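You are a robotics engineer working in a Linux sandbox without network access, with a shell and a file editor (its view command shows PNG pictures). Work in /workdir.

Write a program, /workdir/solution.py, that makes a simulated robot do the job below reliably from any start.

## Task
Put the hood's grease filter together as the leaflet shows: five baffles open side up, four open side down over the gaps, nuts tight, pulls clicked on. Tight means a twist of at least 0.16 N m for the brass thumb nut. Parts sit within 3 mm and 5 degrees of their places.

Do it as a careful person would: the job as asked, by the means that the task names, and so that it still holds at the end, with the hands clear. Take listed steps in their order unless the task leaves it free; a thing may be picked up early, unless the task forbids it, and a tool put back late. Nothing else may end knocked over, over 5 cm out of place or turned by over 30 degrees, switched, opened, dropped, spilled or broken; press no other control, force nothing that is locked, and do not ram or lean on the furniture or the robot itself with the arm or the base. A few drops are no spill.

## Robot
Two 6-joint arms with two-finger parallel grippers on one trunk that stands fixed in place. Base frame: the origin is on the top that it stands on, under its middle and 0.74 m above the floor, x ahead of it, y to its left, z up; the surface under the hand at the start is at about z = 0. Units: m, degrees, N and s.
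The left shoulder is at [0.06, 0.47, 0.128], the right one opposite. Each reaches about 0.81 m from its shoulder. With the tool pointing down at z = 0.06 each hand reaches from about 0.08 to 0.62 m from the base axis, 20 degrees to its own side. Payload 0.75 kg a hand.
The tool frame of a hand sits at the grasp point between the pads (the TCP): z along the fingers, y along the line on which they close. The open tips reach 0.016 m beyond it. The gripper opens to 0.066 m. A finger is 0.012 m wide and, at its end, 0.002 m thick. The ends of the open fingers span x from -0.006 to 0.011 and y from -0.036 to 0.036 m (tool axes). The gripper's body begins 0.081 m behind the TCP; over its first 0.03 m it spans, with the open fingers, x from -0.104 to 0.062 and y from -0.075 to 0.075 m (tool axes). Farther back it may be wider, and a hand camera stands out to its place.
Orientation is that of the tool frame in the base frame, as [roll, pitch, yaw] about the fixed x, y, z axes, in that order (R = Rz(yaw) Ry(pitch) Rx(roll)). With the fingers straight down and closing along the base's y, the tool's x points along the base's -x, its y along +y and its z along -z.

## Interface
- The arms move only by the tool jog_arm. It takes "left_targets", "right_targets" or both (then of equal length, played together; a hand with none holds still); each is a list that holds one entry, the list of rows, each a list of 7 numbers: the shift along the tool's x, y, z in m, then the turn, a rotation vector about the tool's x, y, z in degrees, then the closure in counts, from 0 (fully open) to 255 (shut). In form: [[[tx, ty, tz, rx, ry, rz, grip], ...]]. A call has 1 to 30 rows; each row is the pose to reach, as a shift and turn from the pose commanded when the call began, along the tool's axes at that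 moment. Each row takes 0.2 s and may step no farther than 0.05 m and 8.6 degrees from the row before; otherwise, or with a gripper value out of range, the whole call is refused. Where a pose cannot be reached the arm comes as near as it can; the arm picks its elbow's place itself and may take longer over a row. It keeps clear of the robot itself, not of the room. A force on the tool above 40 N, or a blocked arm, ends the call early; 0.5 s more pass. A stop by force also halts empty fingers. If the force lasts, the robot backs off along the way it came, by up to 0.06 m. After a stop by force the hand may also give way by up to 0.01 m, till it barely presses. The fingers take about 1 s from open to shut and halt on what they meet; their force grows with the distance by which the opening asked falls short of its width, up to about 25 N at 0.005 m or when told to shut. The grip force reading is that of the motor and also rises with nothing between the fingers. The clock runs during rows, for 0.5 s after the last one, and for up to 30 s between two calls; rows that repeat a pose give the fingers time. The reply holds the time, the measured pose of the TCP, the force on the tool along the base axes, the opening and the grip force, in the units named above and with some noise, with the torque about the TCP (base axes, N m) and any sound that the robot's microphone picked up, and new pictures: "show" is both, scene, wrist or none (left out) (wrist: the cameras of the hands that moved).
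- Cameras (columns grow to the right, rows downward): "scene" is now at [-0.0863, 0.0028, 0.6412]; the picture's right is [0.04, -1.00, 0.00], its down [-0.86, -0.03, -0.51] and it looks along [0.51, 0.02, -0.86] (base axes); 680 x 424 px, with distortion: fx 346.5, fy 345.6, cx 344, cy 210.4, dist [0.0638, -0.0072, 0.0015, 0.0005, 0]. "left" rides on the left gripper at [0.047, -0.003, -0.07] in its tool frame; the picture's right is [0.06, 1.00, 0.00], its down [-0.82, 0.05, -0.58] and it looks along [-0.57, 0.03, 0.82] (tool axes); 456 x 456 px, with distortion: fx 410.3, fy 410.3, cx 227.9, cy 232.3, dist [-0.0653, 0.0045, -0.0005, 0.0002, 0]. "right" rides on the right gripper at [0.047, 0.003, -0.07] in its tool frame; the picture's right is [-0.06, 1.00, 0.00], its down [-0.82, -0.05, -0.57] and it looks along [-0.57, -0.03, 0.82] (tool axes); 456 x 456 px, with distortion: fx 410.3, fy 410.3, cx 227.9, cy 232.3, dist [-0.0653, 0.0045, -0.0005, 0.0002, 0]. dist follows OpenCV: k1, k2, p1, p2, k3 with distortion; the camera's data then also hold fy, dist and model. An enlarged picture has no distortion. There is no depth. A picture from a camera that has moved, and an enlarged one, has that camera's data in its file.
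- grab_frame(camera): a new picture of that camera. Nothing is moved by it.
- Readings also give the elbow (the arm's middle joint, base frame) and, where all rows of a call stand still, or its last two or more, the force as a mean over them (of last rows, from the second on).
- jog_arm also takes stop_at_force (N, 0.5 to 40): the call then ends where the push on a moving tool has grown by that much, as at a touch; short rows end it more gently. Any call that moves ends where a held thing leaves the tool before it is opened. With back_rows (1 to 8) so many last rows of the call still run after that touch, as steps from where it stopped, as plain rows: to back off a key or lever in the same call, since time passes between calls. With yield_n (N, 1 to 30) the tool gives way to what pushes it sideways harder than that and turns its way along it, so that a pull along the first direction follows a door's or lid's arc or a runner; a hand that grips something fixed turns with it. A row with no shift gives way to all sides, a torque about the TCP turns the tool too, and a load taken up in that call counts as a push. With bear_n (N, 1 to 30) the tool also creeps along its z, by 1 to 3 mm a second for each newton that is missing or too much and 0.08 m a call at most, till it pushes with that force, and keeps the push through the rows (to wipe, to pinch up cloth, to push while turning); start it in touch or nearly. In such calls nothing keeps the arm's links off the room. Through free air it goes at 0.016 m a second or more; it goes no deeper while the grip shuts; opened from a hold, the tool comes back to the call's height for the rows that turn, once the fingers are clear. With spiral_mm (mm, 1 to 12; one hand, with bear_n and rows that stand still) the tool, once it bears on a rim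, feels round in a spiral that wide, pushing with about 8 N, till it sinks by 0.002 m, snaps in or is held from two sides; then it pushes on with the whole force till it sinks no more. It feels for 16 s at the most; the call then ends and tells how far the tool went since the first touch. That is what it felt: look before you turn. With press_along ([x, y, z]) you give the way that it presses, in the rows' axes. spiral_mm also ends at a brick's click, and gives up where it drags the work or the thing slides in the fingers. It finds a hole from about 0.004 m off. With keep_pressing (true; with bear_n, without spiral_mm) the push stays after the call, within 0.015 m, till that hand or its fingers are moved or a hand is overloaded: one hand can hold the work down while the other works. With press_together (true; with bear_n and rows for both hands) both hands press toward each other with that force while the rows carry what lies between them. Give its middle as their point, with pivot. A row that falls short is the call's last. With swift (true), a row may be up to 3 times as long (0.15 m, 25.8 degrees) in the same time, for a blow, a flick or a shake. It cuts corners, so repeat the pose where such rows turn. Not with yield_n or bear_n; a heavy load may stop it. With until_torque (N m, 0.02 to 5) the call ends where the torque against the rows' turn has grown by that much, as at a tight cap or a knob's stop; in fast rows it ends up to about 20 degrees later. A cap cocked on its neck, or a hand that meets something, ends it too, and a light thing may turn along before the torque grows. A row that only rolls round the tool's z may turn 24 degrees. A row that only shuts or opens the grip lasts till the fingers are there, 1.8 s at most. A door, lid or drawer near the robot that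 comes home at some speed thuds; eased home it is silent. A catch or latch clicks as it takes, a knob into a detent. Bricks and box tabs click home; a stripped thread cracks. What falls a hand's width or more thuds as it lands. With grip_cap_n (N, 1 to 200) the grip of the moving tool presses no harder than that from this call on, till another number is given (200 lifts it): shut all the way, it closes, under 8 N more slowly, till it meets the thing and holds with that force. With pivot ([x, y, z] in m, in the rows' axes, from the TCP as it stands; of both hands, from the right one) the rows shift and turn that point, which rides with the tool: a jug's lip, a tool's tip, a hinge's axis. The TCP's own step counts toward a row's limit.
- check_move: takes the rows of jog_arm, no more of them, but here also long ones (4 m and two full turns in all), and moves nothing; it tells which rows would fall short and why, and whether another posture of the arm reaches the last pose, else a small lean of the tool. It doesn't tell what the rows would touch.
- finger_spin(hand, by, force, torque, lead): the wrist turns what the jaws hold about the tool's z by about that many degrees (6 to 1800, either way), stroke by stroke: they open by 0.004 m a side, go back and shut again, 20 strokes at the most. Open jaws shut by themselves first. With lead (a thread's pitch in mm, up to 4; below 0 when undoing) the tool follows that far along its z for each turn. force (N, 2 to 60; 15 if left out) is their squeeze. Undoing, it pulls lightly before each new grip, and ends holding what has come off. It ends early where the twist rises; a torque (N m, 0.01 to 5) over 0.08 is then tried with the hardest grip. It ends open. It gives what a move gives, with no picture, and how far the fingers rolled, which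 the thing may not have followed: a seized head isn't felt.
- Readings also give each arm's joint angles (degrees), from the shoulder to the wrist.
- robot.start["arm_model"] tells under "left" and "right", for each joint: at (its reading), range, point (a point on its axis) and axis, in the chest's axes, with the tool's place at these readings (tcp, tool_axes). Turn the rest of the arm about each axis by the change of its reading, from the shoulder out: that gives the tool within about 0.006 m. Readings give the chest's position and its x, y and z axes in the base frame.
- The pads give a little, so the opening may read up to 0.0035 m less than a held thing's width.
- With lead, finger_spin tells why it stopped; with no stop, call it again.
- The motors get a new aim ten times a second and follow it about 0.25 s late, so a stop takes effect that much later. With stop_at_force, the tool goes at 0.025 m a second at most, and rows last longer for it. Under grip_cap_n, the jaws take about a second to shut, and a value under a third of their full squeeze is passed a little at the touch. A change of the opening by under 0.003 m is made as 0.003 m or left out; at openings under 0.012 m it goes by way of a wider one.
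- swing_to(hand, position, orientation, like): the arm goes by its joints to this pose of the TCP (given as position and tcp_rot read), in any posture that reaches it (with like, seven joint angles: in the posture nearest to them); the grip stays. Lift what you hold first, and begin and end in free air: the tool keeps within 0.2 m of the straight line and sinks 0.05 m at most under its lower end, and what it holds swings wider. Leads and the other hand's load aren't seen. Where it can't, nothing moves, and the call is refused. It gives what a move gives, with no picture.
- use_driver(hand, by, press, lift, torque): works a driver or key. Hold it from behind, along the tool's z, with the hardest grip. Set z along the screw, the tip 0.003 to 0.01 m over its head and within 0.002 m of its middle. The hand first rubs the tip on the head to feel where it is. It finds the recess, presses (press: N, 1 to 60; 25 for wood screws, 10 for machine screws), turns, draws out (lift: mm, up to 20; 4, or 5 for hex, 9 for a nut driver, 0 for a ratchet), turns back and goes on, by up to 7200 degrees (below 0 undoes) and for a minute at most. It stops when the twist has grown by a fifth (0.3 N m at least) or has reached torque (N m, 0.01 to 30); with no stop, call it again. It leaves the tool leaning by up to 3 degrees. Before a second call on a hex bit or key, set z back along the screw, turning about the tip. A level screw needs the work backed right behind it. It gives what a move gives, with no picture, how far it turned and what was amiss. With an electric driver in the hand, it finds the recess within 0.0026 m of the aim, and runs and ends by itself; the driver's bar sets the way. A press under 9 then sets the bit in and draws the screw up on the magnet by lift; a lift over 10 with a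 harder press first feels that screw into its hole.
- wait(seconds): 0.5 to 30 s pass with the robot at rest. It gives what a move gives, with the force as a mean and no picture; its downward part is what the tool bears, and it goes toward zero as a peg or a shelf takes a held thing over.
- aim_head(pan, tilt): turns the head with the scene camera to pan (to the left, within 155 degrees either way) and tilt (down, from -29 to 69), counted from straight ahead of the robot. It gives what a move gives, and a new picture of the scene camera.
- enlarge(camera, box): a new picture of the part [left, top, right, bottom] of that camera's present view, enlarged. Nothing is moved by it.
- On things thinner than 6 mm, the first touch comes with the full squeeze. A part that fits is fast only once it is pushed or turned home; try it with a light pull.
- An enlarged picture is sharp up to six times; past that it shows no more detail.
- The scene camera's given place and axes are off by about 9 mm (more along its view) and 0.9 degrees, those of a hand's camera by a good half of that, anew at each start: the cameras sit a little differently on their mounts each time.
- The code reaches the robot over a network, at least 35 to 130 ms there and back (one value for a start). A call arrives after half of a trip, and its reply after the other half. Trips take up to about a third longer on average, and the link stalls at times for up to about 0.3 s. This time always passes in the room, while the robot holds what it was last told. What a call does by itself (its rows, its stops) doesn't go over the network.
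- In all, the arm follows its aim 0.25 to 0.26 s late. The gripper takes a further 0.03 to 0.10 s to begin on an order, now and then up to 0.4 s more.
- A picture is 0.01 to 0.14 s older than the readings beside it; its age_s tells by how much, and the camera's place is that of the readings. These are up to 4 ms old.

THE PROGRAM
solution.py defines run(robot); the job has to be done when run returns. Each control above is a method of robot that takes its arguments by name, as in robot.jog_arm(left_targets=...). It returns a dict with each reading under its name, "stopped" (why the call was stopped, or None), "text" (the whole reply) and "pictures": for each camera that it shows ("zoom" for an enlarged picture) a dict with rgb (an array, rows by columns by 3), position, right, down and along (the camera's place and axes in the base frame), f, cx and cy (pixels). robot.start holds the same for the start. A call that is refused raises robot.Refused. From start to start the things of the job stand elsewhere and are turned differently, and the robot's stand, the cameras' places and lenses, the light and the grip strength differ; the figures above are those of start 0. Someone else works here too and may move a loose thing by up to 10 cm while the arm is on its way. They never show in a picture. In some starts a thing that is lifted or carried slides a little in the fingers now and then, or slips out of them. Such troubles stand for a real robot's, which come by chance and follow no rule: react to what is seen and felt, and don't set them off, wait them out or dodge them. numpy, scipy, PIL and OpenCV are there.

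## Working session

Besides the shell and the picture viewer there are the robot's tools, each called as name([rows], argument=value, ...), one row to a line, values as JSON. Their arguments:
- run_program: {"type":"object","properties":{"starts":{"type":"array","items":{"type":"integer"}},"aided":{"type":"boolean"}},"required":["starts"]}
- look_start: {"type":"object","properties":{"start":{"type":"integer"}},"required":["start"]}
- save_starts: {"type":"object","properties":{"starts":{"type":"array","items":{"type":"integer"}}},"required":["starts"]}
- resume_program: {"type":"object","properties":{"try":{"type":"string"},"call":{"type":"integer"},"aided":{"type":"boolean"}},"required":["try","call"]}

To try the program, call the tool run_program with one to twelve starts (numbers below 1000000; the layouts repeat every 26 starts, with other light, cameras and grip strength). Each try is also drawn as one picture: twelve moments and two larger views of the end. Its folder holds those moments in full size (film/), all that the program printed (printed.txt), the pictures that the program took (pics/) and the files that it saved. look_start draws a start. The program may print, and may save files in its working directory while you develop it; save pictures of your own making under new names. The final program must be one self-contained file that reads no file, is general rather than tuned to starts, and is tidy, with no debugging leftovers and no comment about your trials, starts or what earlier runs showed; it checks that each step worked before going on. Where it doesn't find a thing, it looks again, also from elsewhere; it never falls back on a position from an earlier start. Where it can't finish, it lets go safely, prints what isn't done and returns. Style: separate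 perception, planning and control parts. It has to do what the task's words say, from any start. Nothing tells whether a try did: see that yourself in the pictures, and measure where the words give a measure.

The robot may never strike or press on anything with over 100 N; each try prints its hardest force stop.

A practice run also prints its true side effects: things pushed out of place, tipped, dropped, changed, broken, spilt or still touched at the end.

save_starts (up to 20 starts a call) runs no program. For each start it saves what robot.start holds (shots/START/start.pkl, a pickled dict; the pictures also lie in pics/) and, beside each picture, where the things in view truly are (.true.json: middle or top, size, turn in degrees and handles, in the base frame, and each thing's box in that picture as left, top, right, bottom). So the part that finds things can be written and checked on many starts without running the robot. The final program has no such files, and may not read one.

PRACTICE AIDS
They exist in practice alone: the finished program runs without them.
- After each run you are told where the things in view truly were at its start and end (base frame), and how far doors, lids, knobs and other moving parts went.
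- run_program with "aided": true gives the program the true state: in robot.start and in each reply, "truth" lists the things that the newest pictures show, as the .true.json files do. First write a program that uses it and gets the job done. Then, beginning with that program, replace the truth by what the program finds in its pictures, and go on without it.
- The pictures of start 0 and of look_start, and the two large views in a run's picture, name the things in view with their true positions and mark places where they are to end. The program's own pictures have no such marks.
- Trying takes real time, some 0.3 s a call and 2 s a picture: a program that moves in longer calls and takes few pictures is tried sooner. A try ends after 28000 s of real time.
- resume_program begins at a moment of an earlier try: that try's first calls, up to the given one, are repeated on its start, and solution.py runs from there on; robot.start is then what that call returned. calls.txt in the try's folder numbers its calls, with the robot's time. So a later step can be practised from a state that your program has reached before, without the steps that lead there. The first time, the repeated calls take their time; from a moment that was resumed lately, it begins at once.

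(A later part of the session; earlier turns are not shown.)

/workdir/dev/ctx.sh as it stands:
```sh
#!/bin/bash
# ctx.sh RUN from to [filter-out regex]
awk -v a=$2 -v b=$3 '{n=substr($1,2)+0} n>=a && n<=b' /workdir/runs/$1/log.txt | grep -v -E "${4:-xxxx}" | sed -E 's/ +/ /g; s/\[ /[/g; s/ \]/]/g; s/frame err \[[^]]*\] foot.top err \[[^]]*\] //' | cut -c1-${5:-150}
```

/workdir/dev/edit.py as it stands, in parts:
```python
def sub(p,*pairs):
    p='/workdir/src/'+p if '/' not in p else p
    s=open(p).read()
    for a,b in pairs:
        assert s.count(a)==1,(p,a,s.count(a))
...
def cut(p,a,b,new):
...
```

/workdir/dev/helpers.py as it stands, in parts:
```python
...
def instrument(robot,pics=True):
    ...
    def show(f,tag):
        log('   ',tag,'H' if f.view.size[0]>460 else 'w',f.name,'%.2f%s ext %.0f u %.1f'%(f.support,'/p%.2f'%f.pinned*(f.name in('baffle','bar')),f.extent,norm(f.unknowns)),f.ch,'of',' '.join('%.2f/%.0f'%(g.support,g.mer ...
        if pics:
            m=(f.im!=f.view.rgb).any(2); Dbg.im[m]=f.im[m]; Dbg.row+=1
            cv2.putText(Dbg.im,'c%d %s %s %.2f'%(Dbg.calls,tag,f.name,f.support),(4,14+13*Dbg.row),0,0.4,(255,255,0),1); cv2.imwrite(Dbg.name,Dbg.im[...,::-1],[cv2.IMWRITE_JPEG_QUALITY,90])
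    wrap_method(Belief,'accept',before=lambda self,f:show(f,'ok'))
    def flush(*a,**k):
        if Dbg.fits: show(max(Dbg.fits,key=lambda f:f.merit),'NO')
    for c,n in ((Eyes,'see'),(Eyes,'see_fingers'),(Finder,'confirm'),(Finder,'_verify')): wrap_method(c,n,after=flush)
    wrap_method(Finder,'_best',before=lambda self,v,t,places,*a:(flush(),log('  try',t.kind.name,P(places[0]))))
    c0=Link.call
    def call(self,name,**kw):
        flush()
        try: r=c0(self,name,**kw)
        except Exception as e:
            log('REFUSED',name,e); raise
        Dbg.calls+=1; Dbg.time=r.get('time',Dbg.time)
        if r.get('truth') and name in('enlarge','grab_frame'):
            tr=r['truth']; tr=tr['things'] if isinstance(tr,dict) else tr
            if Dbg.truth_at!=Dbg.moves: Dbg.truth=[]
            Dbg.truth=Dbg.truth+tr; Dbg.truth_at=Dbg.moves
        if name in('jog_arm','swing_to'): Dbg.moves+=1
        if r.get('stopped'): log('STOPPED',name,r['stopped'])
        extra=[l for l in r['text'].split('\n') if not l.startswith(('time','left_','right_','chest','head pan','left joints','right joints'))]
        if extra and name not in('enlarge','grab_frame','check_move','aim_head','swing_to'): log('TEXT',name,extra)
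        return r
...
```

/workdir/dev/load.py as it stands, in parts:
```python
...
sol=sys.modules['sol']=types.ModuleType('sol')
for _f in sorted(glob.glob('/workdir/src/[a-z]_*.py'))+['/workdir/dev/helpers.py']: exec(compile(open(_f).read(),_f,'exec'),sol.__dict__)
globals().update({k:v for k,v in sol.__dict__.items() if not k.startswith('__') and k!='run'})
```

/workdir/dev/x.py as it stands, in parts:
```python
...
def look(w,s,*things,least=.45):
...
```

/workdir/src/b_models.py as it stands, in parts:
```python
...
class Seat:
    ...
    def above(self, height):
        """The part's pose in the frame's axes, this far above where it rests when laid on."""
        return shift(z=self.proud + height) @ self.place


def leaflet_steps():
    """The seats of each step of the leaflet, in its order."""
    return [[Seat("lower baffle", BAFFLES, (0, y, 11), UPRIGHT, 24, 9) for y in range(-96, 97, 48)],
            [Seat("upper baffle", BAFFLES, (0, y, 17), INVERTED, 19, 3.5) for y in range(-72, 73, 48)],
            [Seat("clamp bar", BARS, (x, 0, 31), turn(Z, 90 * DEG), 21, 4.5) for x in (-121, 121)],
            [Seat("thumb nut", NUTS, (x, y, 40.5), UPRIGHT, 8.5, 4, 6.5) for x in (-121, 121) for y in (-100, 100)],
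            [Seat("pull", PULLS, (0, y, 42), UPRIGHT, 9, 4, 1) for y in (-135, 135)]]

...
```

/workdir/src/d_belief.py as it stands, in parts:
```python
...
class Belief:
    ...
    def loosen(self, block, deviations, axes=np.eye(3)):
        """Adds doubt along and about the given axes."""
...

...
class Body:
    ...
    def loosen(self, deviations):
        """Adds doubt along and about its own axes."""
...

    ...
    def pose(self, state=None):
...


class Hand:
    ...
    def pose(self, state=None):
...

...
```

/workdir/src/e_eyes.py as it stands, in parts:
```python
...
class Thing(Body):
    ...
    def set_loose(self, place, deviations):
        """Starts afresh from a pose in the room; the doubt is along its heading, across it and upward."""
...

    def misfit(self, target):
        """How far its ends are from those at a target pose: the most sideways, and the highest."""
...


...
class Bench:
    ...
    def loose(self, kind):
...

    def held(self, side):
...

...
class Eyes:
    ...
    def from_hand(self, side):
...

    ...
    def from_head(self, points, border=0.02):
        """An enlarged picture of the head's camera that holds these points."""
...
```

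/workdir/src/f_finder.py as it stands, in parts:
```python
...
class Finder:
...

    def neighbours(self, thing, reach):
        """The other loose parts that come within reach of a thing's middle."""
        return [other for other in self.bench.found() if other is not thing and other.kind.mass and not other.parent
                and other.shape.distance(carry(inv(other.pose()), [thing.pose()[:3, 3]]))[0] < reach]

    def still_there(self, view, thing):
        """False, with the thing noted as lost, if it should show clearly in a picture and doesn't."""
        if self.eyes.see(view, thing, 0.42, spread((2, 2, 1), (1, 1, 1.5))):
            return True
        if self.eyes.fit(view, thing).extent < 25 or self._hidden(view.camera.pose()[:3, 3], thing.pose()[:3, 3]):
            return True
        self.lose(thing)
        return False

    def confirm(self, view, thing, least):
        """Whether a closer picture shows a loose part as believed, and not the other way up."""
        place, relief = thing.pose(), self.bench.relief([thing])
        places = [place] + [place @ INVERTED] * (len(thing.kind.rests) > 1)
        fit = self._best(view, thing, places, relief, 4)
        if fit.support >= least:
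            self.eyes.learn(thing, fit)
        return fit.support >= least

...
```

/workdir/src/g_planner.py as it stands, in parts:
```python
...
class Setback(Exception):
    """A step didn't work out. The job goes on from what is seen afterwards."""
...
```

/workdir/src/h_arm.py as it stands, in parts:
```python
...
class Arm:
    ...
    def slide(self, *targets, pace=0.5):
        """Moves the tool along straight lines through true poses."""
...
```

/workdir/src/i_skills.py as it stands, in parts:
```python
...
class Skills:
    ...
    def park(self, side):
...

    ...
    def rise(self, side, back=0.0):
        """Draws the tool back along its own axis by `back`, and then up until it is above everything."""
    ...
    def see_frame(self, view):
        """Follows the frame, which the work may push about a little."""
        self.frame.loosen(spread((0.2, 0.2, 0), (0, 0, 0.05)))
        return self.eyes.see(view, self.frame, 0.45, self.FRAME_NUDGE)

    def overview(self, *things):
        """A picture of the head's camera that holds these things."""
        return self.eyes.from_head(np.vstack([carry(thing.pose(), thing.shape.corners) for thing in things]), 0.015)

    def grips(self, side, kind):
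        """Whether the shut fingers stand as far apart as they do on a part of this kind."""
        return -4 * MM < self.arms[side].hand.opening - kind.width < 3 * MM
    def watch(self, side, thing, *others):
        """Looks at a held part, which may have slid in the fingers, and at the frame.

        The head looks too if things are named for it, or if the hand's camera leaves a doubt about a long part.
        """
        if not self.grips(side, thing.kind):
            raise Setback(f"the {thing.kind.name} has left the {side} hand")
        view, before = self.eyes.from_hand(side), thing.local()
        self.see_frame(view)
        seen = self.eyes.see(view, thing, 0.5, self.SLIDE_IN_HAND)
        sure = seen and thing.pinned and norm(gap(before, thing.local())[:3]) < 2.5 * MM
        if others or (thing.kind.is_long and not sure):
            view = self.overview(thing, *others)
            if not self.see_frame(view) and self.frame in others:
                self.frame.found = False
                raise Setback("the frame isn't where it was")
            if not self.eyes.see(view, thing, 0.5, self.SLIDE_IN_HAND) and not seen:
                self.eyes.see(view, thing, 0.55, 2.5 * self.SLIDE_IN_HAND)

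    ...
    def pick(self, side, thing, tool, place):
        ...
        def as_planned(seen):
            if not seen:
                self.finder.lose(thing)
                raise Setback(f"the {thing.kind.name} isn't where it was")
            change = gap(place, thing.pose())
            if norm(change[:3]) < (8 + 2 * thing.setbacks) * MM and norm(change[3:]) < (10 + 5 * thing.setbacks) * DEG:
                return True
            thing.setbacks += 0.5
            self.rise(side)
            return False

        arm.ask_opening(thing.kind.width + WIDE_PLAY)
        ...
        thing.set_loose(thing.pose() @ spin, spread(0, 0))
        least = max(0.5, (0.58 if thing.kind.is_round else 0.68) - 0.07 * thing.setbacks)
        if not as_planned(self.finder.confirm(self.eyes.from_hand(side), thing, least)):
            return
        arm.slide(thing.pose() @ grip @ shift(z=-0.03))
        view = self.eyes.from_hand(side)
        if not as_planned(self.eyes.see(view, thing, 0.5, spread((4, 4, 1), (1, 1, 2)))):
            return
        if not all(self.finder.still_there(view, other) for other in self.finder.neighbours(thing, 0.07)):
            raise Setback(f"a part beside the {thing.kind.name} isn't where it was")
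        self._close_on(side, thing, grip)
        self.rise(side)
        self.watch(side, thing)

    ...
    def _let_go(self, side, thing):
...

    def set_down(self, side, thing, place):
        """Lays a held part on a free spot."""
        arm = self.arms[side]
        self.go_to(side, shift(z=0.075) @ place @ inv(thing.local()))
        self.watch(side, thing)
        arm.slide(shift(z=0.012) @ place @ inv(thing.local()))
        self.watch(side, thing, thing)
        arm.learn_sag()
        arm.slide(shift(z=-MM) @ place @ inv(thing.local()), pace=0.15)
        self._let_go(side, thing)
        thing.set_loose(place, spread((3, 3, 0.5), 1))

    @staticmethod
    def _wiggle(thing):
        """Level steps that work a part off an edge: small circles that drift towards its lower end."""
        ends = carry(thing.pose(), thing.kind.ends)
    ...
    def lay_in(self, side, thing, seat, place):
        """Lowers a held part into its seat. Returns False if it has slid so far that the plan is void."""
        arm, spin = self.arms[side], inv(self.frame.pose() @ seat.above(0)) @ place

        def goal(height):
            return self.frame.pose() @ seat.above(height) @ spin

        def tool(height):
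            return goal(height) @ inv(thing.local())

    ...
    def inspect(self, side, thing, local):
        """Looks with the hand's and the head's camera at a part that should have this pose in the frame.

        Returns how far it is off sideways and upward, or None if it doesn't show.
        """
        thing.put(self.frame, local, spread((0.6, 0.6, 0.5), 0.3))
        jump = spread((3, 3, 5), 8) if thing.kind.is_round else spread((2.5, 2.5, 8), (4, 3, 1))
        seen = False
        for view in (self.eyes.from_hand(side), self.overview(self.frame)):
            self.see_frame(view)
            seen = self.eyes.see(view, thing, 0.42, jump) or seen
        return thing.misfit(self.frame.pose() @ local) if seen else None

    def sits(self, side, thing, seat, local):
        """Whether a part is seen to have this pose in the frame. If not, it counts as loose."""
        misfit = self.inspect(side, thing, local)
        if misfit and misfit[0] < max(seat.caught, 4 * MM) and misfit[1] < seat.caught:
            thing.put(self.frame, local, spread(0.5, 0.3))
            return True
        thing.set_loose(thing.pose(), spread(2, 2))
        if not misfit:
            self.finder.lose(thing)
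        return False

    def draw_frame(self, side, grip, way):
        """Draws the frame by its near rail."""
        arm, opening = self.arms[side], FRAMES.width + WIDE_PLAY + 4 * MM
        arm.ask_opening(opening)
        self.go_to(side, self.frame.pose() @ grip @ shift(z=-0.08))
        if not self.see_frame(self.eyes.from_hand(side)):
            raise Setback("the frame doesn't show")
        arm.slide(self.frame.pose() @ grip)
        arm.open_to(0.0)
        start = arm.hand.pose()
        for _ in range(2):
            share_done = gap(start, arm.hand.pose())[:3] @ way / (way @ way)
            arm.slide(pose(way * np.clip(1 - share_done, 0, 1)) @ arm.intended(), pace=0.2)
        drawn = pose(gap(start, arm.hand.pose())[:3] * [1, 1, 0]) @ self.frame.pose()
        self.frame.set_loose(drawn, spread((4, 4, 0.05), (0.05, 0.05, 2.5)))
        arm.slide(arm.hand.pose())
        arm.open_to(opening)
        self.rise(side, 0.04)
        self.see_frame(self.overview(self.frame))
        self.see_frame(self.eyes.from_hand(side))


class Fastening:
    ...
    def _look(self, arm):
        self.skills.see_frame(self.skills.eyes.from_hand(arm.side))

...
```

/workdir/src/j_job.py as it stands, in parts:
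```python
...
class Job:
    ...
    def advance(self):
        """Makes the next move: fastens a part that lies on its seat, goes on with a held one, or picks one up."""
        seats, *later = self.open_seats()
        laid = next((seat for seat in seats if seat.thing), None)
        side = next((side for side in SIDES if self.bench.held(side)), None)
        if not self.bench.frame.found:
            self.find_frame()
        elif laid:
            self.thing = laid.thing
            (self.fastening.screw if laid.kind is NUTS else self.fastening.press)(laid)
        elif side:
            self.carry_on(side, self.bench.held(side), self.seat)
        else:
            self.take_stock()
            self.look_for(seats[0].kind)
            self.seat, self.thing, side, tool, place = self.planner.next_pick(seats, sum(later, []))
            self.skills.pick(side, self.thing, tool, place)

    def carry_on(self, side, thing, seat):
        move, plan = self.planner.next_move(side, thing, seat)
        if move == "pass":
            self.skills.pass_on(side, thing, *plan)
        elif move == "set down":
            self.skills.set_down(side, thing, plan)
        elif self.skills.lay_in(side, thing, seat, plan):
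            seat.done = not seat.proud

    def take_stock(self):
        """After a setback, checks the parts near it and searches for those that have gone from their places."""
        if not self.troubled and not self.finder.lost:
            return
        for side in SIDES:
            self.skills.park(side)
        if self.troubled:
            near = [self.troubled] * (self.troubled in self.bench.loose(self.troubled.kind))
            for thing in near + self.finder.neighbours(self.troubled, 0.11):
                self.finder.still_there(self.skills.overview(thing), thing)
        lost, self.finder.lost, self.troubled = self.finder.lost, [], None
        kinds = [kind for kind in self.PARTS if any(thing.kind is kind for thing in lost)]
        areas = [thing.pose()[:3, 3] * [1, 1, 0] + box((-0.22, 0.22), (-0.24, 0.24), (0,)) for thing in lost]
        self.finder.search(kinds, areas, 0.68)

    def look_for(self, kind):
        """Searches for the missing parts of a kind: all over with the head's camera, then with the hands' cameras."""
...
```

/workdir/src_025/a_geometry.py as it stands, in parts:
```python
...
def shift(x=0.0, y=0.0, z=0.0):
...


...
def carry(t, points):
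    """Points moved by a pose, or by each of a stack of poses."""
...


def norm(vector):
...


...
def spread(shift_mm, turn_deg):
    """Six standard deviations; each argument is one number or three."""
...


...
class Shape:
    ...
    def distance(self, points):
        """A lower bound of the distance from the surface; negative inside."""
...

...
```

resume_program(try="025_start28", call=587, aided=true)

```text
start 28: the program ran to its end; ended at 905 s after 97 calls; force stops 1, the hardest at 40 N; side effects: filter nut is still touched; picture: runs/031_start28/film.png
truly, at the start (base frame, m): filter frame middle [0.37, 0.07, 0.025], turned -90.0 degrees; filter baffle middle [0.33, 0.511, 0.016], turned 90.0 degrees; filter baffle middle [0.33, 0.453, 0.016], turned 90.0 degrees; filter baffle middle [0.33, 0.395, 0.016], turned -90.0 degrees; filter baffle middle [0.33, 0.337, 0.016], turned 90.0 degrees; filter baffle middle [0.33, 0.279, 0.016], turned -90.0 degrees; filter baffle middle [0.33, -0.129, 0.016], turned 90.0 degrees; filter baffle middle [0.092, -0.199, 0.007], turned 0.0 degrees; filter baffle middle [0.33, -0.241, 0.016], turned 90.0 degrees; filter baffle middle [0.33, -0.297, 0.016], turned 90.0 degrees; blue clamp bar middle [0.493, 0.395, 0.021], turned -90.0 degrees; blue clamp bar middle [0.493, -0.255, 0.021], turned -90.0 degrees; black pull middle [0.396, -0.349, 0.023], turned 90.0 degrees; black pull middle [0.293, -0.383, 0.023], turned -72.0 degrees; brass thumb nut middle [0.609, -0.25, 0.007], turned 144.0 degrees; brass thumb nut middle [0.225, -0.437, 0.007], turned 141.0 degrees
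truly, at the end (base frame, m): filter frame middle [0.311, 0.059, 0.025], turned -99.0 degrees; filter baffle middle [0.323, 0.13, 0.017], turned 81.0 degrees; filter baffle middle [0.309, 0.036, 0.017], turned 81.0 degrees; filter baffle middle [0.312, 0.059, 0.011], turned -99.0 degrees; filter baffle middle [0.316, 0.083, 0.017], turned 81.0 degrees; filter baffle middle [0.296, -0.035, 0.011], turned -99.0 degrees; filter baffle middle [0.318, 0.107, 0.011], turned -99.0 degrees; filter baffle middle [0.304, 0.013, 0.011], turned -99.0 degrees; filter baffle middle [0.301, -0.011, 0.017], turned 81.0 degrees; filter baffle middle [0.327, 0.154, 0.011], turned 81.0 degrees; blue clamp bar middle [0.43, 0.04, 0.031], turned 82.0 degrees; blue clamp bar middle [0.194, 0.078, 0.031], turned -99.0 degrees; black pull middle [0.396, -0.349, 0.023], turned 90.0 degrees; black pull middle [0.293, -0.383, 0.023], turned -72.0 degrees; brass thumb nut middle [0.609, -0.25, 0.007], turned 144.0 degrees; brass thumb nut middle [0.177, -0.021, 0.04], turned 156.0 degrees
Trying again: the thumb nut isn't on its stud.
Trying again: the frame isn't where it was.
Trying again: the thumb nut doesn't go into its seat.
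```

```bash
cd /workdir; dev/ctx.sh 031_start28 587 2000 'misfit|dq|ok w|ok H' | head -150
```

```text
[589 788s] open r 36 -> 35.3 [5. 7. 2.] [1.6 1.9 0.3 0.5 -0.5 0.9]
[590 789s] up q [47.9 70.6 15.3 2.6 93.6 -88.] tip (448 -27 51.9 yaw -41.6 tilt 179.6) w 0.0355 F [-9. -10. -11.] T [0.2, -0.28, 0.0]
[591 790s] up q [47.9 71.2 13.4 2.7 95.4 -87.9] tip (446 -28 56.0 yaw -41.7 tilt 179.6) w 0.0356 F [-9. -10. -14.] T [0.38, -0.38, -0.12]
[592 790s] up q [48. 73. 8.2 2.7 98.8 -87.8] tip (446 -27 63.8 yaw -41.7 tilt 179.6) w 0.0356 F [-6. -7. -14.] T [0.32, -0.42, -0.06]
[593 791s] up q [48.1 74.3 4.3 2.7 101.6 -87.6] tip (445 -27 71.5 yaw -41.9 tilt 179.6) w 0.0356 F [-5. -3. -12.] T [0.26, -0.45, -0.11]
[594 792s] open r 60 -> 59.6 [1. 2. -11.] [-5.4 0.5 17.6 -0.6 1. 1.4]
[594 792s] wide q [48.2 74. 5.1 2.9 101. -88.] tip (444 -26 69.6 yaw -41.3 tilt 179.4) w 0.0596 F [1. 2. -11.] T [0.13, -0.15, 0.01]
[595 794s] STOPPED jog_arm stopped in row 1 (right hand): the force on the tool passed its limit at 40 N (the readings are from after the stop); the c
[595 794s] TEXT jog_arm ['stops so far: 1, the hardest at 40 N', 'stopped in row 1 (right hand): the force on the tool passed its limit at 40 N (the r
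[595 794s] up q [48.1 73.3 10.3 2.6 98.5 -87.9] tip (443 -31 50.6 yaw -41.5 tilt 177.7) w 0.0592 F [-5. -6. -4.] T [0.1, -0.04, 0.01]
[596 794s] TEXT jog_arm ['stops so far: 1, the hardest at 40 N']
[596 794s] up q [48.1 70.6 15.7 2.6 96. -87.9] tip (440 -33 50.3 yaw -41.5 tilt 177.5) w 0.0586 F [12. 14. 0.] T [-0.06, 0.06, 0.01]
[597 795s] TEXT jog_arm ['stops so far: 1, the hardest at 40 N']
[597 795s] up q [48.2 68.1 20.8 2.5 94.5 -87.9] tip (434 -38 49.9 yaw -41.4 tilt 176.5) w 0.0587 F [13. 16. -4.] T [-0.02, -0.03, -0.02]
[598 796s] TEXT jog_arm ['stops so far: 1, the hardest at 40 N']
[598 796s] up q [48.3 66.4 24.1 2.6 93.7 -87.9] tip (429 -42 49.4 yaw -41.4 tilt 175.6) w 0.0589 F [16. 20. -6.] T [-0.01, -0.02, -0.01]
[599 796s] TEXT jog_arm ['stops so far: 1, the hardest at 40 N']
[599 796s] up q [48.4 64.2 27.7 2.6 92.7 -87.9] tip (424 -47 52.4 yaw -41.3 tilt 175.1) w 0.0596 F [17. 19. -5.] T [0.02, -0.01, 0.01]
[600 797s] TEXT jog_arm ['stops so far: 1, the hardest at 40 N']
[600 797s] up q [48.4 60.3 29.8 2.6 93. -87.8] tip (422 -50 80.2 yaw -41.4 tilt 176.7) w 0.0596 F [10. 10. 1.] T [-0.09, 0.11, -0.03]
[601 799s] TEXT jog_arm ['stops so far: 1, the hardest at 40 N']
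[601 799s] slid r 106 [-0.5 -1.1 1.3 0.1 -0.1 0.1] [-2. -3. -2.]
[601 799s] CK real 56 cpu 1 open [3, 2]
[601 799s] UPRIGHT right [-168. 168.]
[603 803s] TEXT jog_arm ['stops so far: 1, the hardest at 40 N']
[604 803s] NO w frame 0.19 ext 135 u 3.4 [-16.5 2.4 0.3 0. 0.1 -1.2] of 0.11/-45 0.19/-33 (#1)
[605 805s] TEXT jog_arm ['stops so far: 1, the hardest at 40 N']
[605 805s] slid r 79 [0.6 -0.4 -1. 0. -0.1 -0.1] [5. 5. 2.]
[606 805s] NO w frame 0.21 ext 113 u 3.4 [-13.5 10. 0.4 0.1 0. -1.2] of 0.12/-44 0.21/-28 (#1)
[607 806s] TEXT jog_arm ['stops so far: 1, the hardest at 40 N']
[607 806s] slid r 64 [1.3 -0.6 0.2 -0.1 -0.1 -0.] [6. 7. 1.]
[608 808s] TEXT jog_arm ['stops so far: 1, the hardest at 40 N']
[608 808s] open r 0 -> 0.0 [2. 3. 1.] [0.1 -0.2 -0.1 -0. 0. 0.]
[609 809s] TEXT jog_arm ['stops so far: 1, the hardest at 40 N']
[609 809s] open r 36 -> 36.0 [-3. -2. -1.] [-0.5 0.3 -0. 0.2 0.1 0.]
[610 810s] TEXT jog_arm ['stops so far: 1, the hardest at 40 N']
[610 810s] slid r 72 [-0.8 -0. 1.5 0. 0.1 0.] [-4. -5. -2.]
[611 811s] TEXT jog_arm ['stops so far: 1, the hardest at 40 N']
[611 811s] roll -168 twist -0.00 
[612 811s] NO w frame 0.20 ext 125 u 4.5 [-21.4 -1.3 1.1 0.1 0. -1.4] of 0.11/-43 0.20/-37 (#1)
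[613 812s] TEXT jog_arm ['stops so far: 1, the hardest at 40 N']
[613 812s] slid r 60 [0.8 -0.3 -2.2 0.1 0. 0.] [10. 11. -0.]
[614 814s] TEXT jog_arm ['stops so far: 1, the hardest at 40 N']
[614 814s] slid r 67 [0.3 -0.5 4.3 -0. 0. -0.1] [-4. -4. -2.]
[615 815s] TEXT jog_arm ['stops so far: 1, the hardest at 40 N']
[615 815s] slid r 60 [-0.1 -0.5 -2.3 -0.2 0. -0.] [6. 6. 1.]
[616 816s] TEXT jog_arm ['stops so far: 1, the hardest at 40 N']
[616 816s] slid r 63 [0.1 -0.5 0.2 -0. 0. -0.] [-1. -2. -3.]
[617 817s] TEXT jog_arm ['stops so far: 1, the hardest at 40 N']
[617 817s] open r 0 -> 0.0 [3. 2. -1.] [0.1 0.4 0.6 0.1 -0.1 -0.]
[618 818s] TEXT jog_arm ['stops so far: 1, the hardest at 40 N']
[618 818s] open r 36 -> 36.0 [9. 10. 1.] [0.2 0.6 -0.6 0.1 -0.2 0.]
[619 820s] TEXT jog_arm ['stops so far: 1, the hardest at 40 N']
[619 820s] slid r 67 [-0.7 -0.4 -3.2 -0.1 0. 0.1] [-3. -3. -3.]
[620 820s] TEXT jog_arm ['stops so far: 1, the hardest at 40 N']
[620 820s] roll -168 twist -0.01 
[621 820s] NO w frame 0.19 ext 130 u 3.2 [-14.1 0.9 0.1 -0. 0.1 -2.] of 0.12/-41 0.19/-31 (#1)
[622 822s] TEXT jog_arm ['stops so far: 1, the hardest at 40 N']
[622 822s] slid r 61 [-0.8 0.6 -0.1 0.2 0.1 0.] [2. 3. 1.]
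[623 823s] TEXT jog_arm ['stops so far: 1, the hardest at 40 N']
[623 823s] open r 0 -> 0.0 [-7. -8. -1.] [0.3 -0.7 0.5 -0.2 -0. -0.]
[624 824s] TEXT jog_arm ['stops so far: 1, the hardest at 40 N']
[624 824s] open r 36 -> 36.0 [-2. -1. -0.] [-0.1 -0.2 -1.8 -0.1 0.1 0.]
[625 826s] TEXT jog_arm ['stops so far: 1, the hardest at 40 N']
[625 826s] slid r 106 [0. -0.3 1.3 -0. -0.1 -0.1] [-9. -9. -2.]
[627 826s] NO w frame 0.23 ext 150 u 4.1 [-20.7 3. 0.6 0.1 0.1 -0.2] of 0.12/-48 0.23/-35 (#1)
[627 826s] NO w nut 0.22 ext 87 u 1.7 [1.4 -1.7 -0.1 -0.1 -0.1 -0.1] of 0.22/-16 0.14/-25 (#0)
[627 826s] NO H frame 0.31 ext 279 u 2.9 [-6.3 -11.7 0. -0. -0. -1.4] of 0.21/-47 0.31/-26 (#1)
[627 826s] NO H nut 0.22 ext 64 u 2.1 [-3.2 0.8 -6.9 0.3 -8.8 -0.9] of 0.07/-25 0.22/-13 (#1)
[627 826s] TRUTH nut err [16.8 15.5 -5.7] true rel [103. -117. 46.] yaw 179.0 -99.0 tilt 0
[629 826s] NO w frame 0.20 ext 142 u 3.5 [-17. 3.3 0.3 0. 0.1 -1.2] of 0.17/-42 0.20/-34 (#1)
[629 826s] NO w nut 0.27 ext 91 u 1.1 [2.9 -0.9 -2.3 1.6 2.4 -0.3] of 0.22/-18 0.27/-11 (#1)
[629 826s] NO H frame 0.30 ext 285 u 3.7 [-7.3 -14.1 0. 0. -0. -2.4] of 0.19/-56 0.30/-33 (#1)
[629 826s] NO H nut 0.22 ext 68 u 3.0 [-4.9 1.3 -10.7 -4.5 -9.7 0.2] of 0.07/-25 0.22/-17 (#1)
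[629 826s] TRUTH nut err [16.8 15.5 0.8] true rel [103. -117. 46.] yaw 179.0 -99.0 tilt 0
[629 826s] SETBACK the thumb nut isn't on its stud
[630 829s] TEXT jog_arm ['stops so far: 1, the hardest at 40 N']
[630 829s] slid r 158 [-0.2 -0.7 3.3 2.1 -2.1 -0.1] [3. 5. -0.]
[630 829s] CK real 114 cpu 3 open [3, 2]
[631 834s] TEXT jog_arm ['stops so far: 1, the hardest at 40 N']
[632 838s] TEXT jog_arm ['stops so far: 1, the hardest at 40 N']
[634 838s] try thumb nut (189 -22 6.5 yaw 0.0 tilt 0.0)
[634 838s] NO H nut 0.93 ext 60 u 0.5 [0.9 1.4 1. -1.1 0.9 0.] of 0.93/33 0.55/11 0.69/12 0.77/16 0.73/11 0.87/22 0.94/28 0.88/23 0.51/2 0.77/16 (#0)
[635 838s] try thumb nut (420 -61 34.5 yaw 0.0 tilt 0.0)
[635 838s] PICK thumb nut [121. -100.] right (605 -359 6.5 yaw 45.0 tilt 1.0) grip [2.3 0. 13.9 0. -7.5 -0.] 0.8s
[636 844s] TEXT jog_arm ['stops so far: 1, the hardest at 40 N']
[637 844s] try thumb nut (605 -359 6.5 yaw 45.0 tilt 1.0)
[638 846s] TEXT jog_arm ['stops so far: 1, the hardest at 40 N']
[638 846s] slid r 52 [0.4 0.3 1.9 -0. -0.2 0.1] [1. 1. 3.]
[640 847s] TEXT jog_arm ['stops so far: 1, the hardest at 40 N']
[640 847s] slid r 21 [0.8 -1.2 0.9 0.1 0.1 0.1] [1. 0. 2.]
[641 848s] TEXT jog_arm ['stops so far: 1, the hardest at 40 N']
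[641 848s] open r 0 -> 23.8 [2. 1. 6.] [0.8 -0.9 0.4 0.1 0.1 0.1]
[642 850s] TEXT jog_arm ['stops so far: 1, the hardest at 40 N']
[642 850s] slid r 104 [-0.2 -1.1 -1.4 0.1 0.3 -0.2] [0. 0. -3.]
[643 850s] NO w frame 0.00 ext 0 u 0.0 [0. 0. 0. 0. 0. 0.] of 0.00/-0 (#0)
[643 850s] TRUTH nut err [-23.3 -126.4 83.] true rel [298. -309. 7.] yaw 144.0 -99.0 tilt 0
[643 850s] CK real 156 cpu 5 open [3, 2]
[643 850s] MOVE seat right (451 -25 46.7 yaw 44.3 tilt 0.1) held [1.2 0.1 14.1 0.2 -7.4 -0.] 0.6s
[644 854s] TEXT jog_arm ['stops so far: 1, the hardest at 40 N']
[645 854s] NO w frame 0.08 ext 173 u 2.2 [4. 9.5 0.4 0.1 -0.1 1.1] of 0.04/-58 0.08/-56 (#1)
[645 854s] TRUTH nut err [15.5 16.2 44.9] true rel [103. -117. 46.] yaw 179.0 -99.0 tilt 0
[646 856s] TEXT jog_arm ['stops so far: 1, the hardest at 40 N']
[646 856s] slid r 68 [-1.5 -0.4 -6. -0.4 0.5 0.] [-3. -4. -3.]
[647 856s] NO w frame 0.12 ext 110 u 1.5 [6.6 -2.6 0.4 0. -0. -0.4] of 0.08/-38 0.12/-30 (#1)
[648 856s] NO H frame 0.32 ext 264 u 2.4 [-8.5 -7.2 0. -0. -0. -1.1] of 0.24/-38 0.32/-20 (#1)
[648 856s] SETBACK the frame isn't where it was
[649 858s] TEXT jog_arm ['stops so far: 1, the hardest at 40 N']
[649 858s] slid r 105 [-0.7 0.2 0.2 0. 0.1 0.] [-8. -9. -2.]
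[649 858s] CK real 177 cpu 6 open [3, 2]
[650 863s] TEXT jog_arm ['stops so far: 1, the hardest at 40 N']
[651 864s] TEXT jog_arm ['stops so far: 1, the hardest at 40 N']
[653 864s] try frame (314 59 0.0 yaw -10.0 tilt 0.0)
[653 864s] CK real 194 cpu 8 open [3, 2]
[653 864s] MOVE seat right (415 -59 46.9 yaw 36.0 tilt 0.0) held [1.2 0. 14.2 0.4 -7.3 -0.1] 0.5s
[654 871s] TEXT jog_arm ['stops so far: 1, the hardest at 40 N']
[655 871s] TRUTH nut err [-0. 1.1 43.9] true rel [103. -117. 46.] yaw 179.0 -99.0 tilt 0
[656 873s] TEXT jog_arm ['stops so far: 1, the hardest at 40 N']
[656 873s] slid r 76 [-0.5 1.9 0.8 0. 0.2 -0.1] [0. 1. 2.]
[658 873s] TRUTH nut err [0.2 1.6 15.2] true rel [103. -117. 46.] yaw 179.0 -99.0 tilt 0
[659 875s] TEXT jog_arm ['stops so far: 1, the hardest at 40 N']
[659 875s] slid r 73 [0.8 -0.4 -1.8 -0.2 -0.2 0.] [8. 8. 0.]
[660 875s] TRUTH nut err [1.6 -1. 12.5] true rel [103. -117. 46.] yaw 179.0 -99.0 tilt 0
[661 877s] TEXT jog_arm ['stops so far: 1, the hardest at 40 N']
[661 877s] slid r 72 [1.7 1. 12.7 0.6 -0.6 0.2] [-2. -2. 17.]
[662 877s] TRUTH nut err [2.7 0.8 12.1] true rel [103. -117. 46.] yaw 179.0 -99.0 tilt 0
[663 882s] TEXT jog_arm ['stops so far: 1, the hardest at 40 N']
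[663 882s] slid r 73 [2.3 1.8 13.1 1.1 -0.9 0.2] [6. 8. 8.]
[664 882s] TRUTH nut err [3.3 1.4 12.4] true rel [103. -117. 46.] yaw 179.0 -99.0 tilt 0
[665 883s] TEXT jog_arm ['stops so far: 1, the hardest at 40 N']
[665 883s] slid r 80 [0.2 -0. 4.6 0.3 -0. 0.1] [-1. -2. -4.]
[666 883s] TRUTH nut err [1. -0.6 19.4] true rel [103. -117. 46.] yaw 179.0 -99.0 tilt 0
[667 885s] TEXT jog_arm ['stops so far: 1, the hardest at 40 N']
[667 885s] slid r 77 [0.4 -0.2 2.4 0.3 -0.1 0.] [3. 5. -1.]
[669 885s] TRUTH nut err [1.2 -0.7 16.7] true rel [103. -117. 46.] yaw 179.0 -99.0 tilt 0
[670 887s] TEXT jog_arm ['stops so far: 1, the hardest at 40 N']
[670 887s] slid r 72 [1.6 0.9 12.1 0.7 -0.4 0.1] [-3. -3. 19.]
[671 887s] TRUTH nut err [2.2 0.5 12.2] true rel [103. -117. 46.] yaw 179.0 -99.0 tilt 0
[672 892s] TEXT jog_arm ['stops so far: 1, the hardest at 40 N']
[672 892s] slid r 72 [2.6 2.4 12.7 1.1 -1.1 0.1] [4. 5. 6.]
[673 892s] TRUTH nut err [3.6 2.1 12.1] true rel [103. -117. 46.] yaw -180.0 -99.0 tilt 0
[674 893s] TEXT jog_arm ['stops so far: 1, the hardest at 40 N']
[674 893s] slid r 75 [-0.6 -1. 0.3 0.1 0. 0.1] [-1. -2. -3.]
[675 893s] TRUTH nut err [-0. -1.4 15.1] true rel [103. -117. 46.] yaw -180.0 -99.0 tilt 0
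[676 895s] TEXT jog_arm ['stops so far: 1, the hardest at 40 N']
[676 895s] slid r 76 [0.2 -0.5 1.7 -0. -0.1 0.] [-3. -4. 0.]
[678 895s] TRUTH nut err [0.9 -1.2 16.3] true rel [103. -117. 46.] yaw -180.0 -99.0 tilt 0
[679 897s] TEXT jog_arm ['stops so far: 1, the hardest at 40 N']
[679 897s] slid r 72 [1.9 1.3 12.6 0.7 -0.7 0.2] [-3. -3. 19.]
[680 897s] TRUTH nut err [2.7 1.1 12.] true rel [103. -117. 46.] yaw 180.0 -99.0 tilt 0
```

```bash
cd /workdir/dev; cat > /tmp/e7.py <<'EOF'
from edit import *
sub('i_skills.py',
('''        """Follows the frame, which the work may push about a little."""
        self.frame.loosen(spread((0.2, 0.2, 0), (0, 0, 0.05)))
        return self.eyes.see(view, self.frame, 0.45, self.FRAME_NUDGE)
''','''        """Follows the frame, which the work may push about a little."""
        self.frame.loosen(spread((0.2, 0.2, 0), (0, 0, 0.05)))
        return self.eyes.see(view, self.frame, 0.45, self.FRAME_NUDGE)

    def check_frame(self, view):
        """Follows the frame in a picture that has to show it; if it doesn't, the head has a second look."""
        if not self.see_frame(view) and not self.see_frame(self.overview(self.frame)):
            self.frame.found = False
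            raise Setback("the frame isn't where it was")
'''),
('''            if not self.see_frame(view) and self.frame in others:
                self.frame.found = False
                raise Setback("the frame isn't where it was")
''','''            (self.check_frame if self.frame in others else self.see_frame)(view)
'''),
('''        for view in (self.eyes.from_hand(side), self.overview(self.frame)):
            self.see_frame(view)
            seen =''','''        for view in (self.eyes.from_hand(side), self.overview(self.frame)):
            self.check_frame(view)
            seen ='''),
('''        if not self.see_frame(self.eyes.from_hand(side)):
            raise Setback("the frame doesn't show")
        arm.slide(self.frame.pose() @ grip)
''','''        self.check_frame(self.eyes.from_hand(side))
        arm.slide(self.frame.pose() @ grip)
'''),
('''        self.see_frame(self.overview(self.frame))
        self.see_frame(self.eyes.from_hand(side))
''','''        self.check_frame(self.overview(self.frame))
        self.see_frame(self.eyes.from_hand(side))
'''),
('self.skills.see_frame(self.skills.eyes.from_hand(arm.side))','self.skills.check_frame(self.skills.eyes.from_hand(arm.side))'),
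('''        self._let_go(side, thing)
        if not self.sits(side, thing, seat, seat.above(0) @ spin):
            raise Setback(f"the {seat.name} doesn't lie in its seat")
        seat.thing = thing
        return True
''','''        self._let_go(side, thing)
        if not self.sits(side, thing, seat, seat.above(0) @ spin):
            raise Setback(f"the {seat.name} doesn't lie in its seat")
        seat.take(thing)
'''),
('''        """Lowers a held part into its seat. Returns False if it has slid so far that the plan is void."""''',
 '''        """Lowers a held part into its seat. It stays in the hand if it has slid so far that the plan is void."""'''),
('''                self.rise(side)
                return False
            for attempt''','''                self.rise(side)
                return
            for attempt'''),
('''        thing.put(self.frame, local, spread((0.6, 0.6, 0.5), 0.3))
        jump = spread((3, 3, 5), 8) if thing.kind.is_round else spread((2.5, 2.5, 8), (4, 3, 1))
        seen = False
        for view in (self.eyes.from_hand(side), self.overview(self.frame)):
            self.check_frame(view)
            seen = self.eyes.see(view, thing, 0.42, jump) or seen
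        return thing.misfit(self.frame.pose() @ local) if seen else None
''','''        views = [self.eyes.from_hand(side), self.overview(self.frame)]
        self.see_frame(views[0])
        self.check_frame(views[1])
        thing.put(self.frame, local, spread((0.6, 0.6, 0.5), 0.3))
        jump = spread((3, 3, 5), 8) if thing.kind.is_round else spread((2.5, 2.5, 8), (4, 3, 1))
        seen = [self.eyes.see(view, thing, 0.42, jump) for view in views]
        return thing.misfit(self.frame.pose() @ local) if any(seen) else None
'''),
('''        if misfit and misfit[0] < max(seat.caught, 4 * MM) and misfit[1] < seat.caught:
''','''        if misfit and seat.admits(*misfit):
'''),
)
sub('b_models.py',('''        return shift(z=self.proud + height) @ self.place
''','''        return shift(z=self.proud + height) @ self.place

    def admits(self, aside, above):
        """Whether a part that is this far off lies in the seat."""
        return aside < max(self.caught, 4 * MM) and above < self.caught

    def take(self, thing):
        """Notes that a part lies in the seat. That is all, unless it has to be fastened."""
        self.thing, self.done = thing, not self.proud
'''))
sub('f_finder.py',('''    def confirm(self, view, thing, least):
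''','''    def in_seat(self, thing, seat):
        """Whether a part that was lost, or that was let go of there, lies in a seat after all."""
        before, found = thing.pose(), thing.found
        thing.put(self.bench.frame, seat.above(0), spread((0.8, 0.8, 2), 0.5))
        view = self.eyes.from_head(carry(thing.pose(), thing.shape.corners), 0.03)
        thing.found = self.eyes.see(view, thing, 0.7)
        if thing.found and seat.admits(*thing.misfit(self.bench.frame.pose() @ seat.above(0))):
            return True
        thing.found = found
        thing.set_loose(before, spread(2, 2))
        return False

    def confirm(self, view, thing, least):
'''))
sub('j_job.py',
('''        elif self.skills.lay_in(side, thing, seat, plan):
            seat.done = not seat.proud
''','''        else:
            self.skills.lay_in(side, thing, seat, plan)
'''),
('''            self.take_stock()
            self.look_for(seats[0].kind)
''','''            self.look_for(seats[0].kind)
'''),
('''            self.carry_on(side, self.bench.held(side), self.seat)
        else:
''','''            self.carry_on(side, self.bench.held(side), self.seat)
        elif self.troubled or self.finder.lost:
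            self.take_stock(seats)
        else:
'''),
('''    def take_stock(self):
        """After a setback, checks the parts near it and searches for those that have gone from their places."""
        if not self.troubled and not self.finder.lost:
            return
        for side in SIDES:
            self.skills.park(side)
        if self.troubled:
            near = [self.troubled] * (self.troubled in self.bench.loose(self.troubled.kind))
            for thing in near + self.finder.neighbours(self.troubled, 0.11):
                self.finder.still_there(self.skills.overview(thing), thing)
        lost, self.finder.lost, self.troubled = self.finder.lost, [], None
''','''    def take_stock(self, seats):
        """After a setback, checks the parts near it and searches for those that have gone from their places."""
        for side in SIDES:
            self.skills.park(side)
        self.skills.check_frame(self.skills.overview(self.bench.frame))
        troubled, self.troubled = self.troubled, None
        if troubled and not troubled.parent:
            at_frame = norm((troubled.pose() - self.bench.frame.pose())[:2, 3]) < 0.2
            for seat in seats if at_frame and troubled.kind is seats[0].kind else ():
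                if self.finder.in_seat(troubled, seat):
                    seat.take(troubled)
                    break
            for thing in [troubled] * (troubled.found and not troubled.parent) + self.finder.neighbours(troubled, 0.11):
                self.finder.still_there(self.skills.overview(thing), thing)
        lost, self.finder.lost = [thing for thing in self.finder.lost if not thing.found], []
'''),
('''        """Makes the next move: fastens a part that lies on its seat, goes on with a held one, or picks one up."""''',
'''        """Makes the next move: fastens a part that lies on its seat, goes on with a held one, or picks one up."""'''))
sub('/workdir/dev/helpers.py',("'left joints','right joints'))","'left joints','right joints','stops so far'))"),
("(Finder,'_verify'))","(Finder,'_verify'),(Finder,'in_seat'))"))
EOF
PYTHONPATH=. python3 /tmp/e7.py; sed -n '/def inspect/,/def draw_frame/p' ../src/i_skills.py; sed -n '/def advance/,/def recover/p' ../src/j_job.py
```

```text
    def inspect(self, side, thing, local):
        """Looks with the hand's and the head's camera at a part that should have this pose in the frame.

        Returns how far it is off sideways and upward, or None if it doesn't show.
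        """
        views = [self.eyes.from_hand(side), self.overview(self.frame)]
        self.see_frame(views[0])
        self.check_frame(views[1])
        thing.put(self.frame, local, spread((0.6, 0.6, 0.5), 0.3))
        jump = spread((3, 3, 5), 8) if thing.kind.is_round else spread((2.5, 2.5, 8), (4, 3, 1))
        seen = [self.eyes.see(view, thing, 0.42, jump) for view in views]
        return thing.misfit(self.frame.pose() @ local) if any(seen) else None

    def sits(self, side, thing, seat, local):
        """Whether a part is seen to have this pose in the frame. If not, it counts as loose."""
        misfit = self.inspect(side, thing, local)
        if misfit and seat.admits(*misfit):
            thing.put(self.frame, local, spread(0.5, 0.3))
            return True
        thing.set_loose(thing.pose(), spread(2, 2))
        if not misfit:
            self.finder.lose(thing)
        return False

    def draw_frame(self, side, grip, way):
    def advance(self):
        """Makes the next move: fastens a part that lies on its seat, goes on with a held one, or picks one up."""
        seats, *later = self.open_seats()
        laid = next((seat for seat in seats if seat.thing), None)
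        side = next((side for side in SIDES if self.bench.held(side)), None)
        if not self.bench.frame.found:
            self.find_frame()
        elif laid:
            self.thing = laid.thing
            (self.fastening.screw if laid.kind is NUTS else self.fastening.press)(laid)
        elif side:
            self.carry_on(side, self.bench.held(side), self.seat)
        elif self.troubled or self.finder.lost:
            self.take_stock(seats)
        else:
            self.look_for(seats[0].kind)
            self.seat, self.thing, side, tool, place = self.planner.next_pick(seats, sum(later, []))
            self.skills.pick(side, self.thing, tool, place)

    def carry_on(self, side, thing, seat):
        move, plan = self.planner.next_move(side, thing, seat)
        if move == "pass":
            self.skills.pass_on(side, thing, *plan)
        elif move == "set down":
            self.skills.set_down(side, thing, plan)
        else:
            self.skills.lay_in(side, thing, seat, plan)

    def take_stock(self, seats):
        """After a setback, checks the parts near it and searches for those that have gone from their places."""
        for side in SIDES:
            self.skills.park(side)
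        self.skills.check_frame(self.skills.overview(self.bench.frame))
        troubled, self.troubled = self.troubled, None
        if troubled and not troubled.parent:
            at_frame = norm((troubled.pose() - self.bench.frame.pose())[:2, 3]) < 0.2
            for seat in seats if at_frame and troubled.kind is seats[0].kind else ():
                if self.finder.in_seat(troubled, seat):
                    seat.take(troubled)
                    break
            for thing in [troubled] * (troubled.found and not troubled.parent) + self.finder.neighbours(troubled, 0.11):
                self.finder.still_there(self.skills.overview(thing), thing)
        lost, self.finder.lost = [thing for thing in self.finder.lost if not thing.found], []
        kinds = [kind for kind in self.PARTS if any(thing.kind is kind for thing in lost)]
        areas = [thing.pose()[:3, 3] * [1, 1, 0] + box((-0.22, 0.22), (-0.24, 0.24), (0,)) for thing in lost]
        self.finder.search(kinds, areas, 0.68)

    def look_for(self, kind):
        """Searches for the missing parts of a kind: all over with the head's camera, then with the hands' cameras."""
        missing = self.bench.missing(kind)
        if not missing or (self.bench.loose(kind) and self.searched_for.issuperset(missing)):
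            return
        for side in SIDES:
            self.skills.park(side)
        self.finder.search([kind], Finder.TILES, 0.68)
        for x, y in ((0.13, 0.63), (0.4, 0.6), (0.6, 0.35), (0.35, 0.33), (0.1, 0.2), (0.32, 0.05)):
            for side in SIDES[::-1]:
                if self.bench.missing(kind):
                    point = np.array([x, y * self.bench.hands[side].linkage.outward, 0])
                    self.skills.go_to(side, self.planner.viewpoint(side, point, 0.34, np.arange(8) * 45 * DEG, 15 * DEG))
                    self.finder.search_view([kind], self.eyes.from_hand(side), 0.62)
        if self.bench.missing(kind):
            for side in SIDES:
                self.skills.park(side)
            self.finder.search([kind], Finder.TILES, 0.55)
        self.searched_for = set(self.bench.missing(kind))
        if not self.bench.loose(kind):
            raise Setback(f"no {kind.name} is to be seen")

    def recover(self):
```

```bash
cd /workdir/dev; cat > /tmp/e8.py <<'EOF'
from edit import *
cut('i_skills.py','    def check_frame(self, view):','    def overview','''    def check_frame(self, *views):
        """Follows the frame in pictures that have to show it; if none does, the head has another look."""
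        if not any([self.see_frame(view) for view in views]) and not self.see_frame(self.overview(self.frame)):
            self.frame.found = False
            raise Setback("the frame isn't where it was")

''')
sub('i_skills.py',
('''        self.see_frame(views[0])
        self.check_frame(views[1])
''','''        self.check_frame(*views)
'''),
('''        self.check_frame(self.overview(self.frame))
        self.see_frame(self.eyes.from_hand(side))
''','''        self.check_frame(self.overview(self.frame), self.eyes.from_hand(side))
'''))
cut('f_finder.py','    def in_seat(self, thing, seat):','    def confirm(','''    def in_seat(self, thing, seat):
        """Whether a part that has left the fingers near a seat lies in it after all."""
        before, place = thing.pose(), self.bench.frame.pose() @ seat.above(0)
        if norm((before - place)[:2, 3]) > 0.1:
            return False
        thing.set_loose(place, spread(0, 0))
        seen = self.confirm(self.eyes.from_head(carry(place, thing.shape.corners), 0.03), thing, 0.7)
        if seen and seat.admits(*thing.misfit(place)) and thing.pose()[2, 2] * place[2, 2] > 0.98:
            thing.put(self.bench.frame, seat.above(0), spread(0.5, 0.3))
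            thing.found = True
            return True
        thing.set_loose(before, spread(2, 2))
        return False

''')
cut('j_job.py','        self.skills.check_frame(self.skills.overview(self.bench.frame))','        lost, self.finder.lost =','''        self.skills.check_frame()
        troubled, self.troubled = self.troubled, None
        if troubled and not troubled.parent:
            if self.seat in seats and self.finder.in_seat(troubled, self.seat):
                self.seat.take(troubled)
            for thing in self.finder.around(troubled, 0.11):
                self.finder.still_there(self.skills.overview(thing), thing)
''')
cut('f_finder.py','    def neighbours(self, thing, reach):','    def still_there','''    def around(self, thing, reach):
        """The loose parts that come within reach of a thing's middle."""
        return [other for other in self.bench.found() if other.kind.mass and not other.parent
                and other.shape.distance(carry(inv(other.pose()), [thing.pose()[:3, 3]]))[0] < reach]

''')
sub('i_skills.py',('for other in self.finder.neighbours(thing, 0.07)):','for other in self.finder.around(thing, 0.07) if other is not thing):'))
EOF
PYTHONPATH=. python3 /tmp/e8.py
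```

```text
(no output)
```

resume_program(try="025_start28", call=587, aided=true)

```text
start 28: the program ran to its end; ended at 1358 s after 369 calls; force stops 1, the hardest at 40 N; side effects: none; picture: runs/032_start28/film.png
truly, at the start (base frame, m): filter frame middle [0.37, 0.07, 0.025], turned -90.0 degrees; filter baffle middle [0.33, 0.511, 0.016], turned 90.0 degrees; filter baffle middle [0.33, 0.453, 0.016], turned 90.0 degrees; filter baffle middle [0.33, 0.395, 0.016], turned -90.0 degrees; filter baffle middle [0.33, 0.337, 0.016], turned 90.0 degrees; filter baffle middle [0.33, 0.279, 0.016], turned -90.0 degrees; filter baffle middle [0.33, -0.129, 0.016], turned 90.0 degrees; filter baffle middle [0.092, -0.199, 0.007], turned 0.0 degrees; filter baffle middle [0.33, -0.241, 0.016], turned 90.0 degrees; filter baffle middle [0.33, -0.297, 0.016], turned 90.0 degrees; blue clamp bar middle [0.493, 0.395, 0.021], turned -90.0 degrees; blue clamp bar middle [0.493, -0.255, 0.021], turned -90.0 degrees; black pull middle [0.396, -0.349, 0.023], turned 90.0 degrees; black pull middle [0.293, -0.383, 0.023], turned -72.0 degrees; brass thumb nut middle [0.609, -0.25, 0.007], turned 144.0 degrees; brass thumb nut middle [0.225, -0.437, 0.007], turned 141.0 degrees
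truly, at the end (base frame, m): filter frame middle [0.313, 0.06, 0.025], turned -99.0 degrees; filter baffle middle [0.324, 0.131, 0.017], turned 81.0 degrees; filter baffle middle [0.31, 0.036, 0.017], turned 81.0 degrees; filter baffle middle [0.314, 0.059, 0.011], turned -99.0 degrees; filter baffle middle [0.317, 0.083, 0.017], turned 81.0 degrees; filter baffle middle [0.297, -0.034, 0.011], turned -99.0 degrees; filter baffle middle [0.32, 0.107, 0.011], turned -99.0 degrees; filter baffle middle [0.305, 0.013, 0.011], turned -99.0 degrees; filter baffle middle [0.303, -0.011, 0.017], turned 81.0 degrees; filter baffle middle [0.328, 0.155, 0.011], turned 81.0 degrees; blue clamp bar middle [0.431, 0.04, 0.031], turned 82.0 degrees; blue clamp bar middle [0.195, 0.078, 0.031], turned -99.0 degrees; black pull middle [0.292, -0.073, 0.042], turned 143.0 degrees; black pull middle [0.334, 0.193, 0.042], turned 86.0 degrees; brass thumb nut middle [0.447, 0.14, 0.04], turned 156.0 degrees; brass thumb nut middle [0.179, -0.02, 0.04], turned 156.0 degrees
Trying again: the frame isn't where it was.
The grease filter is put together.
```

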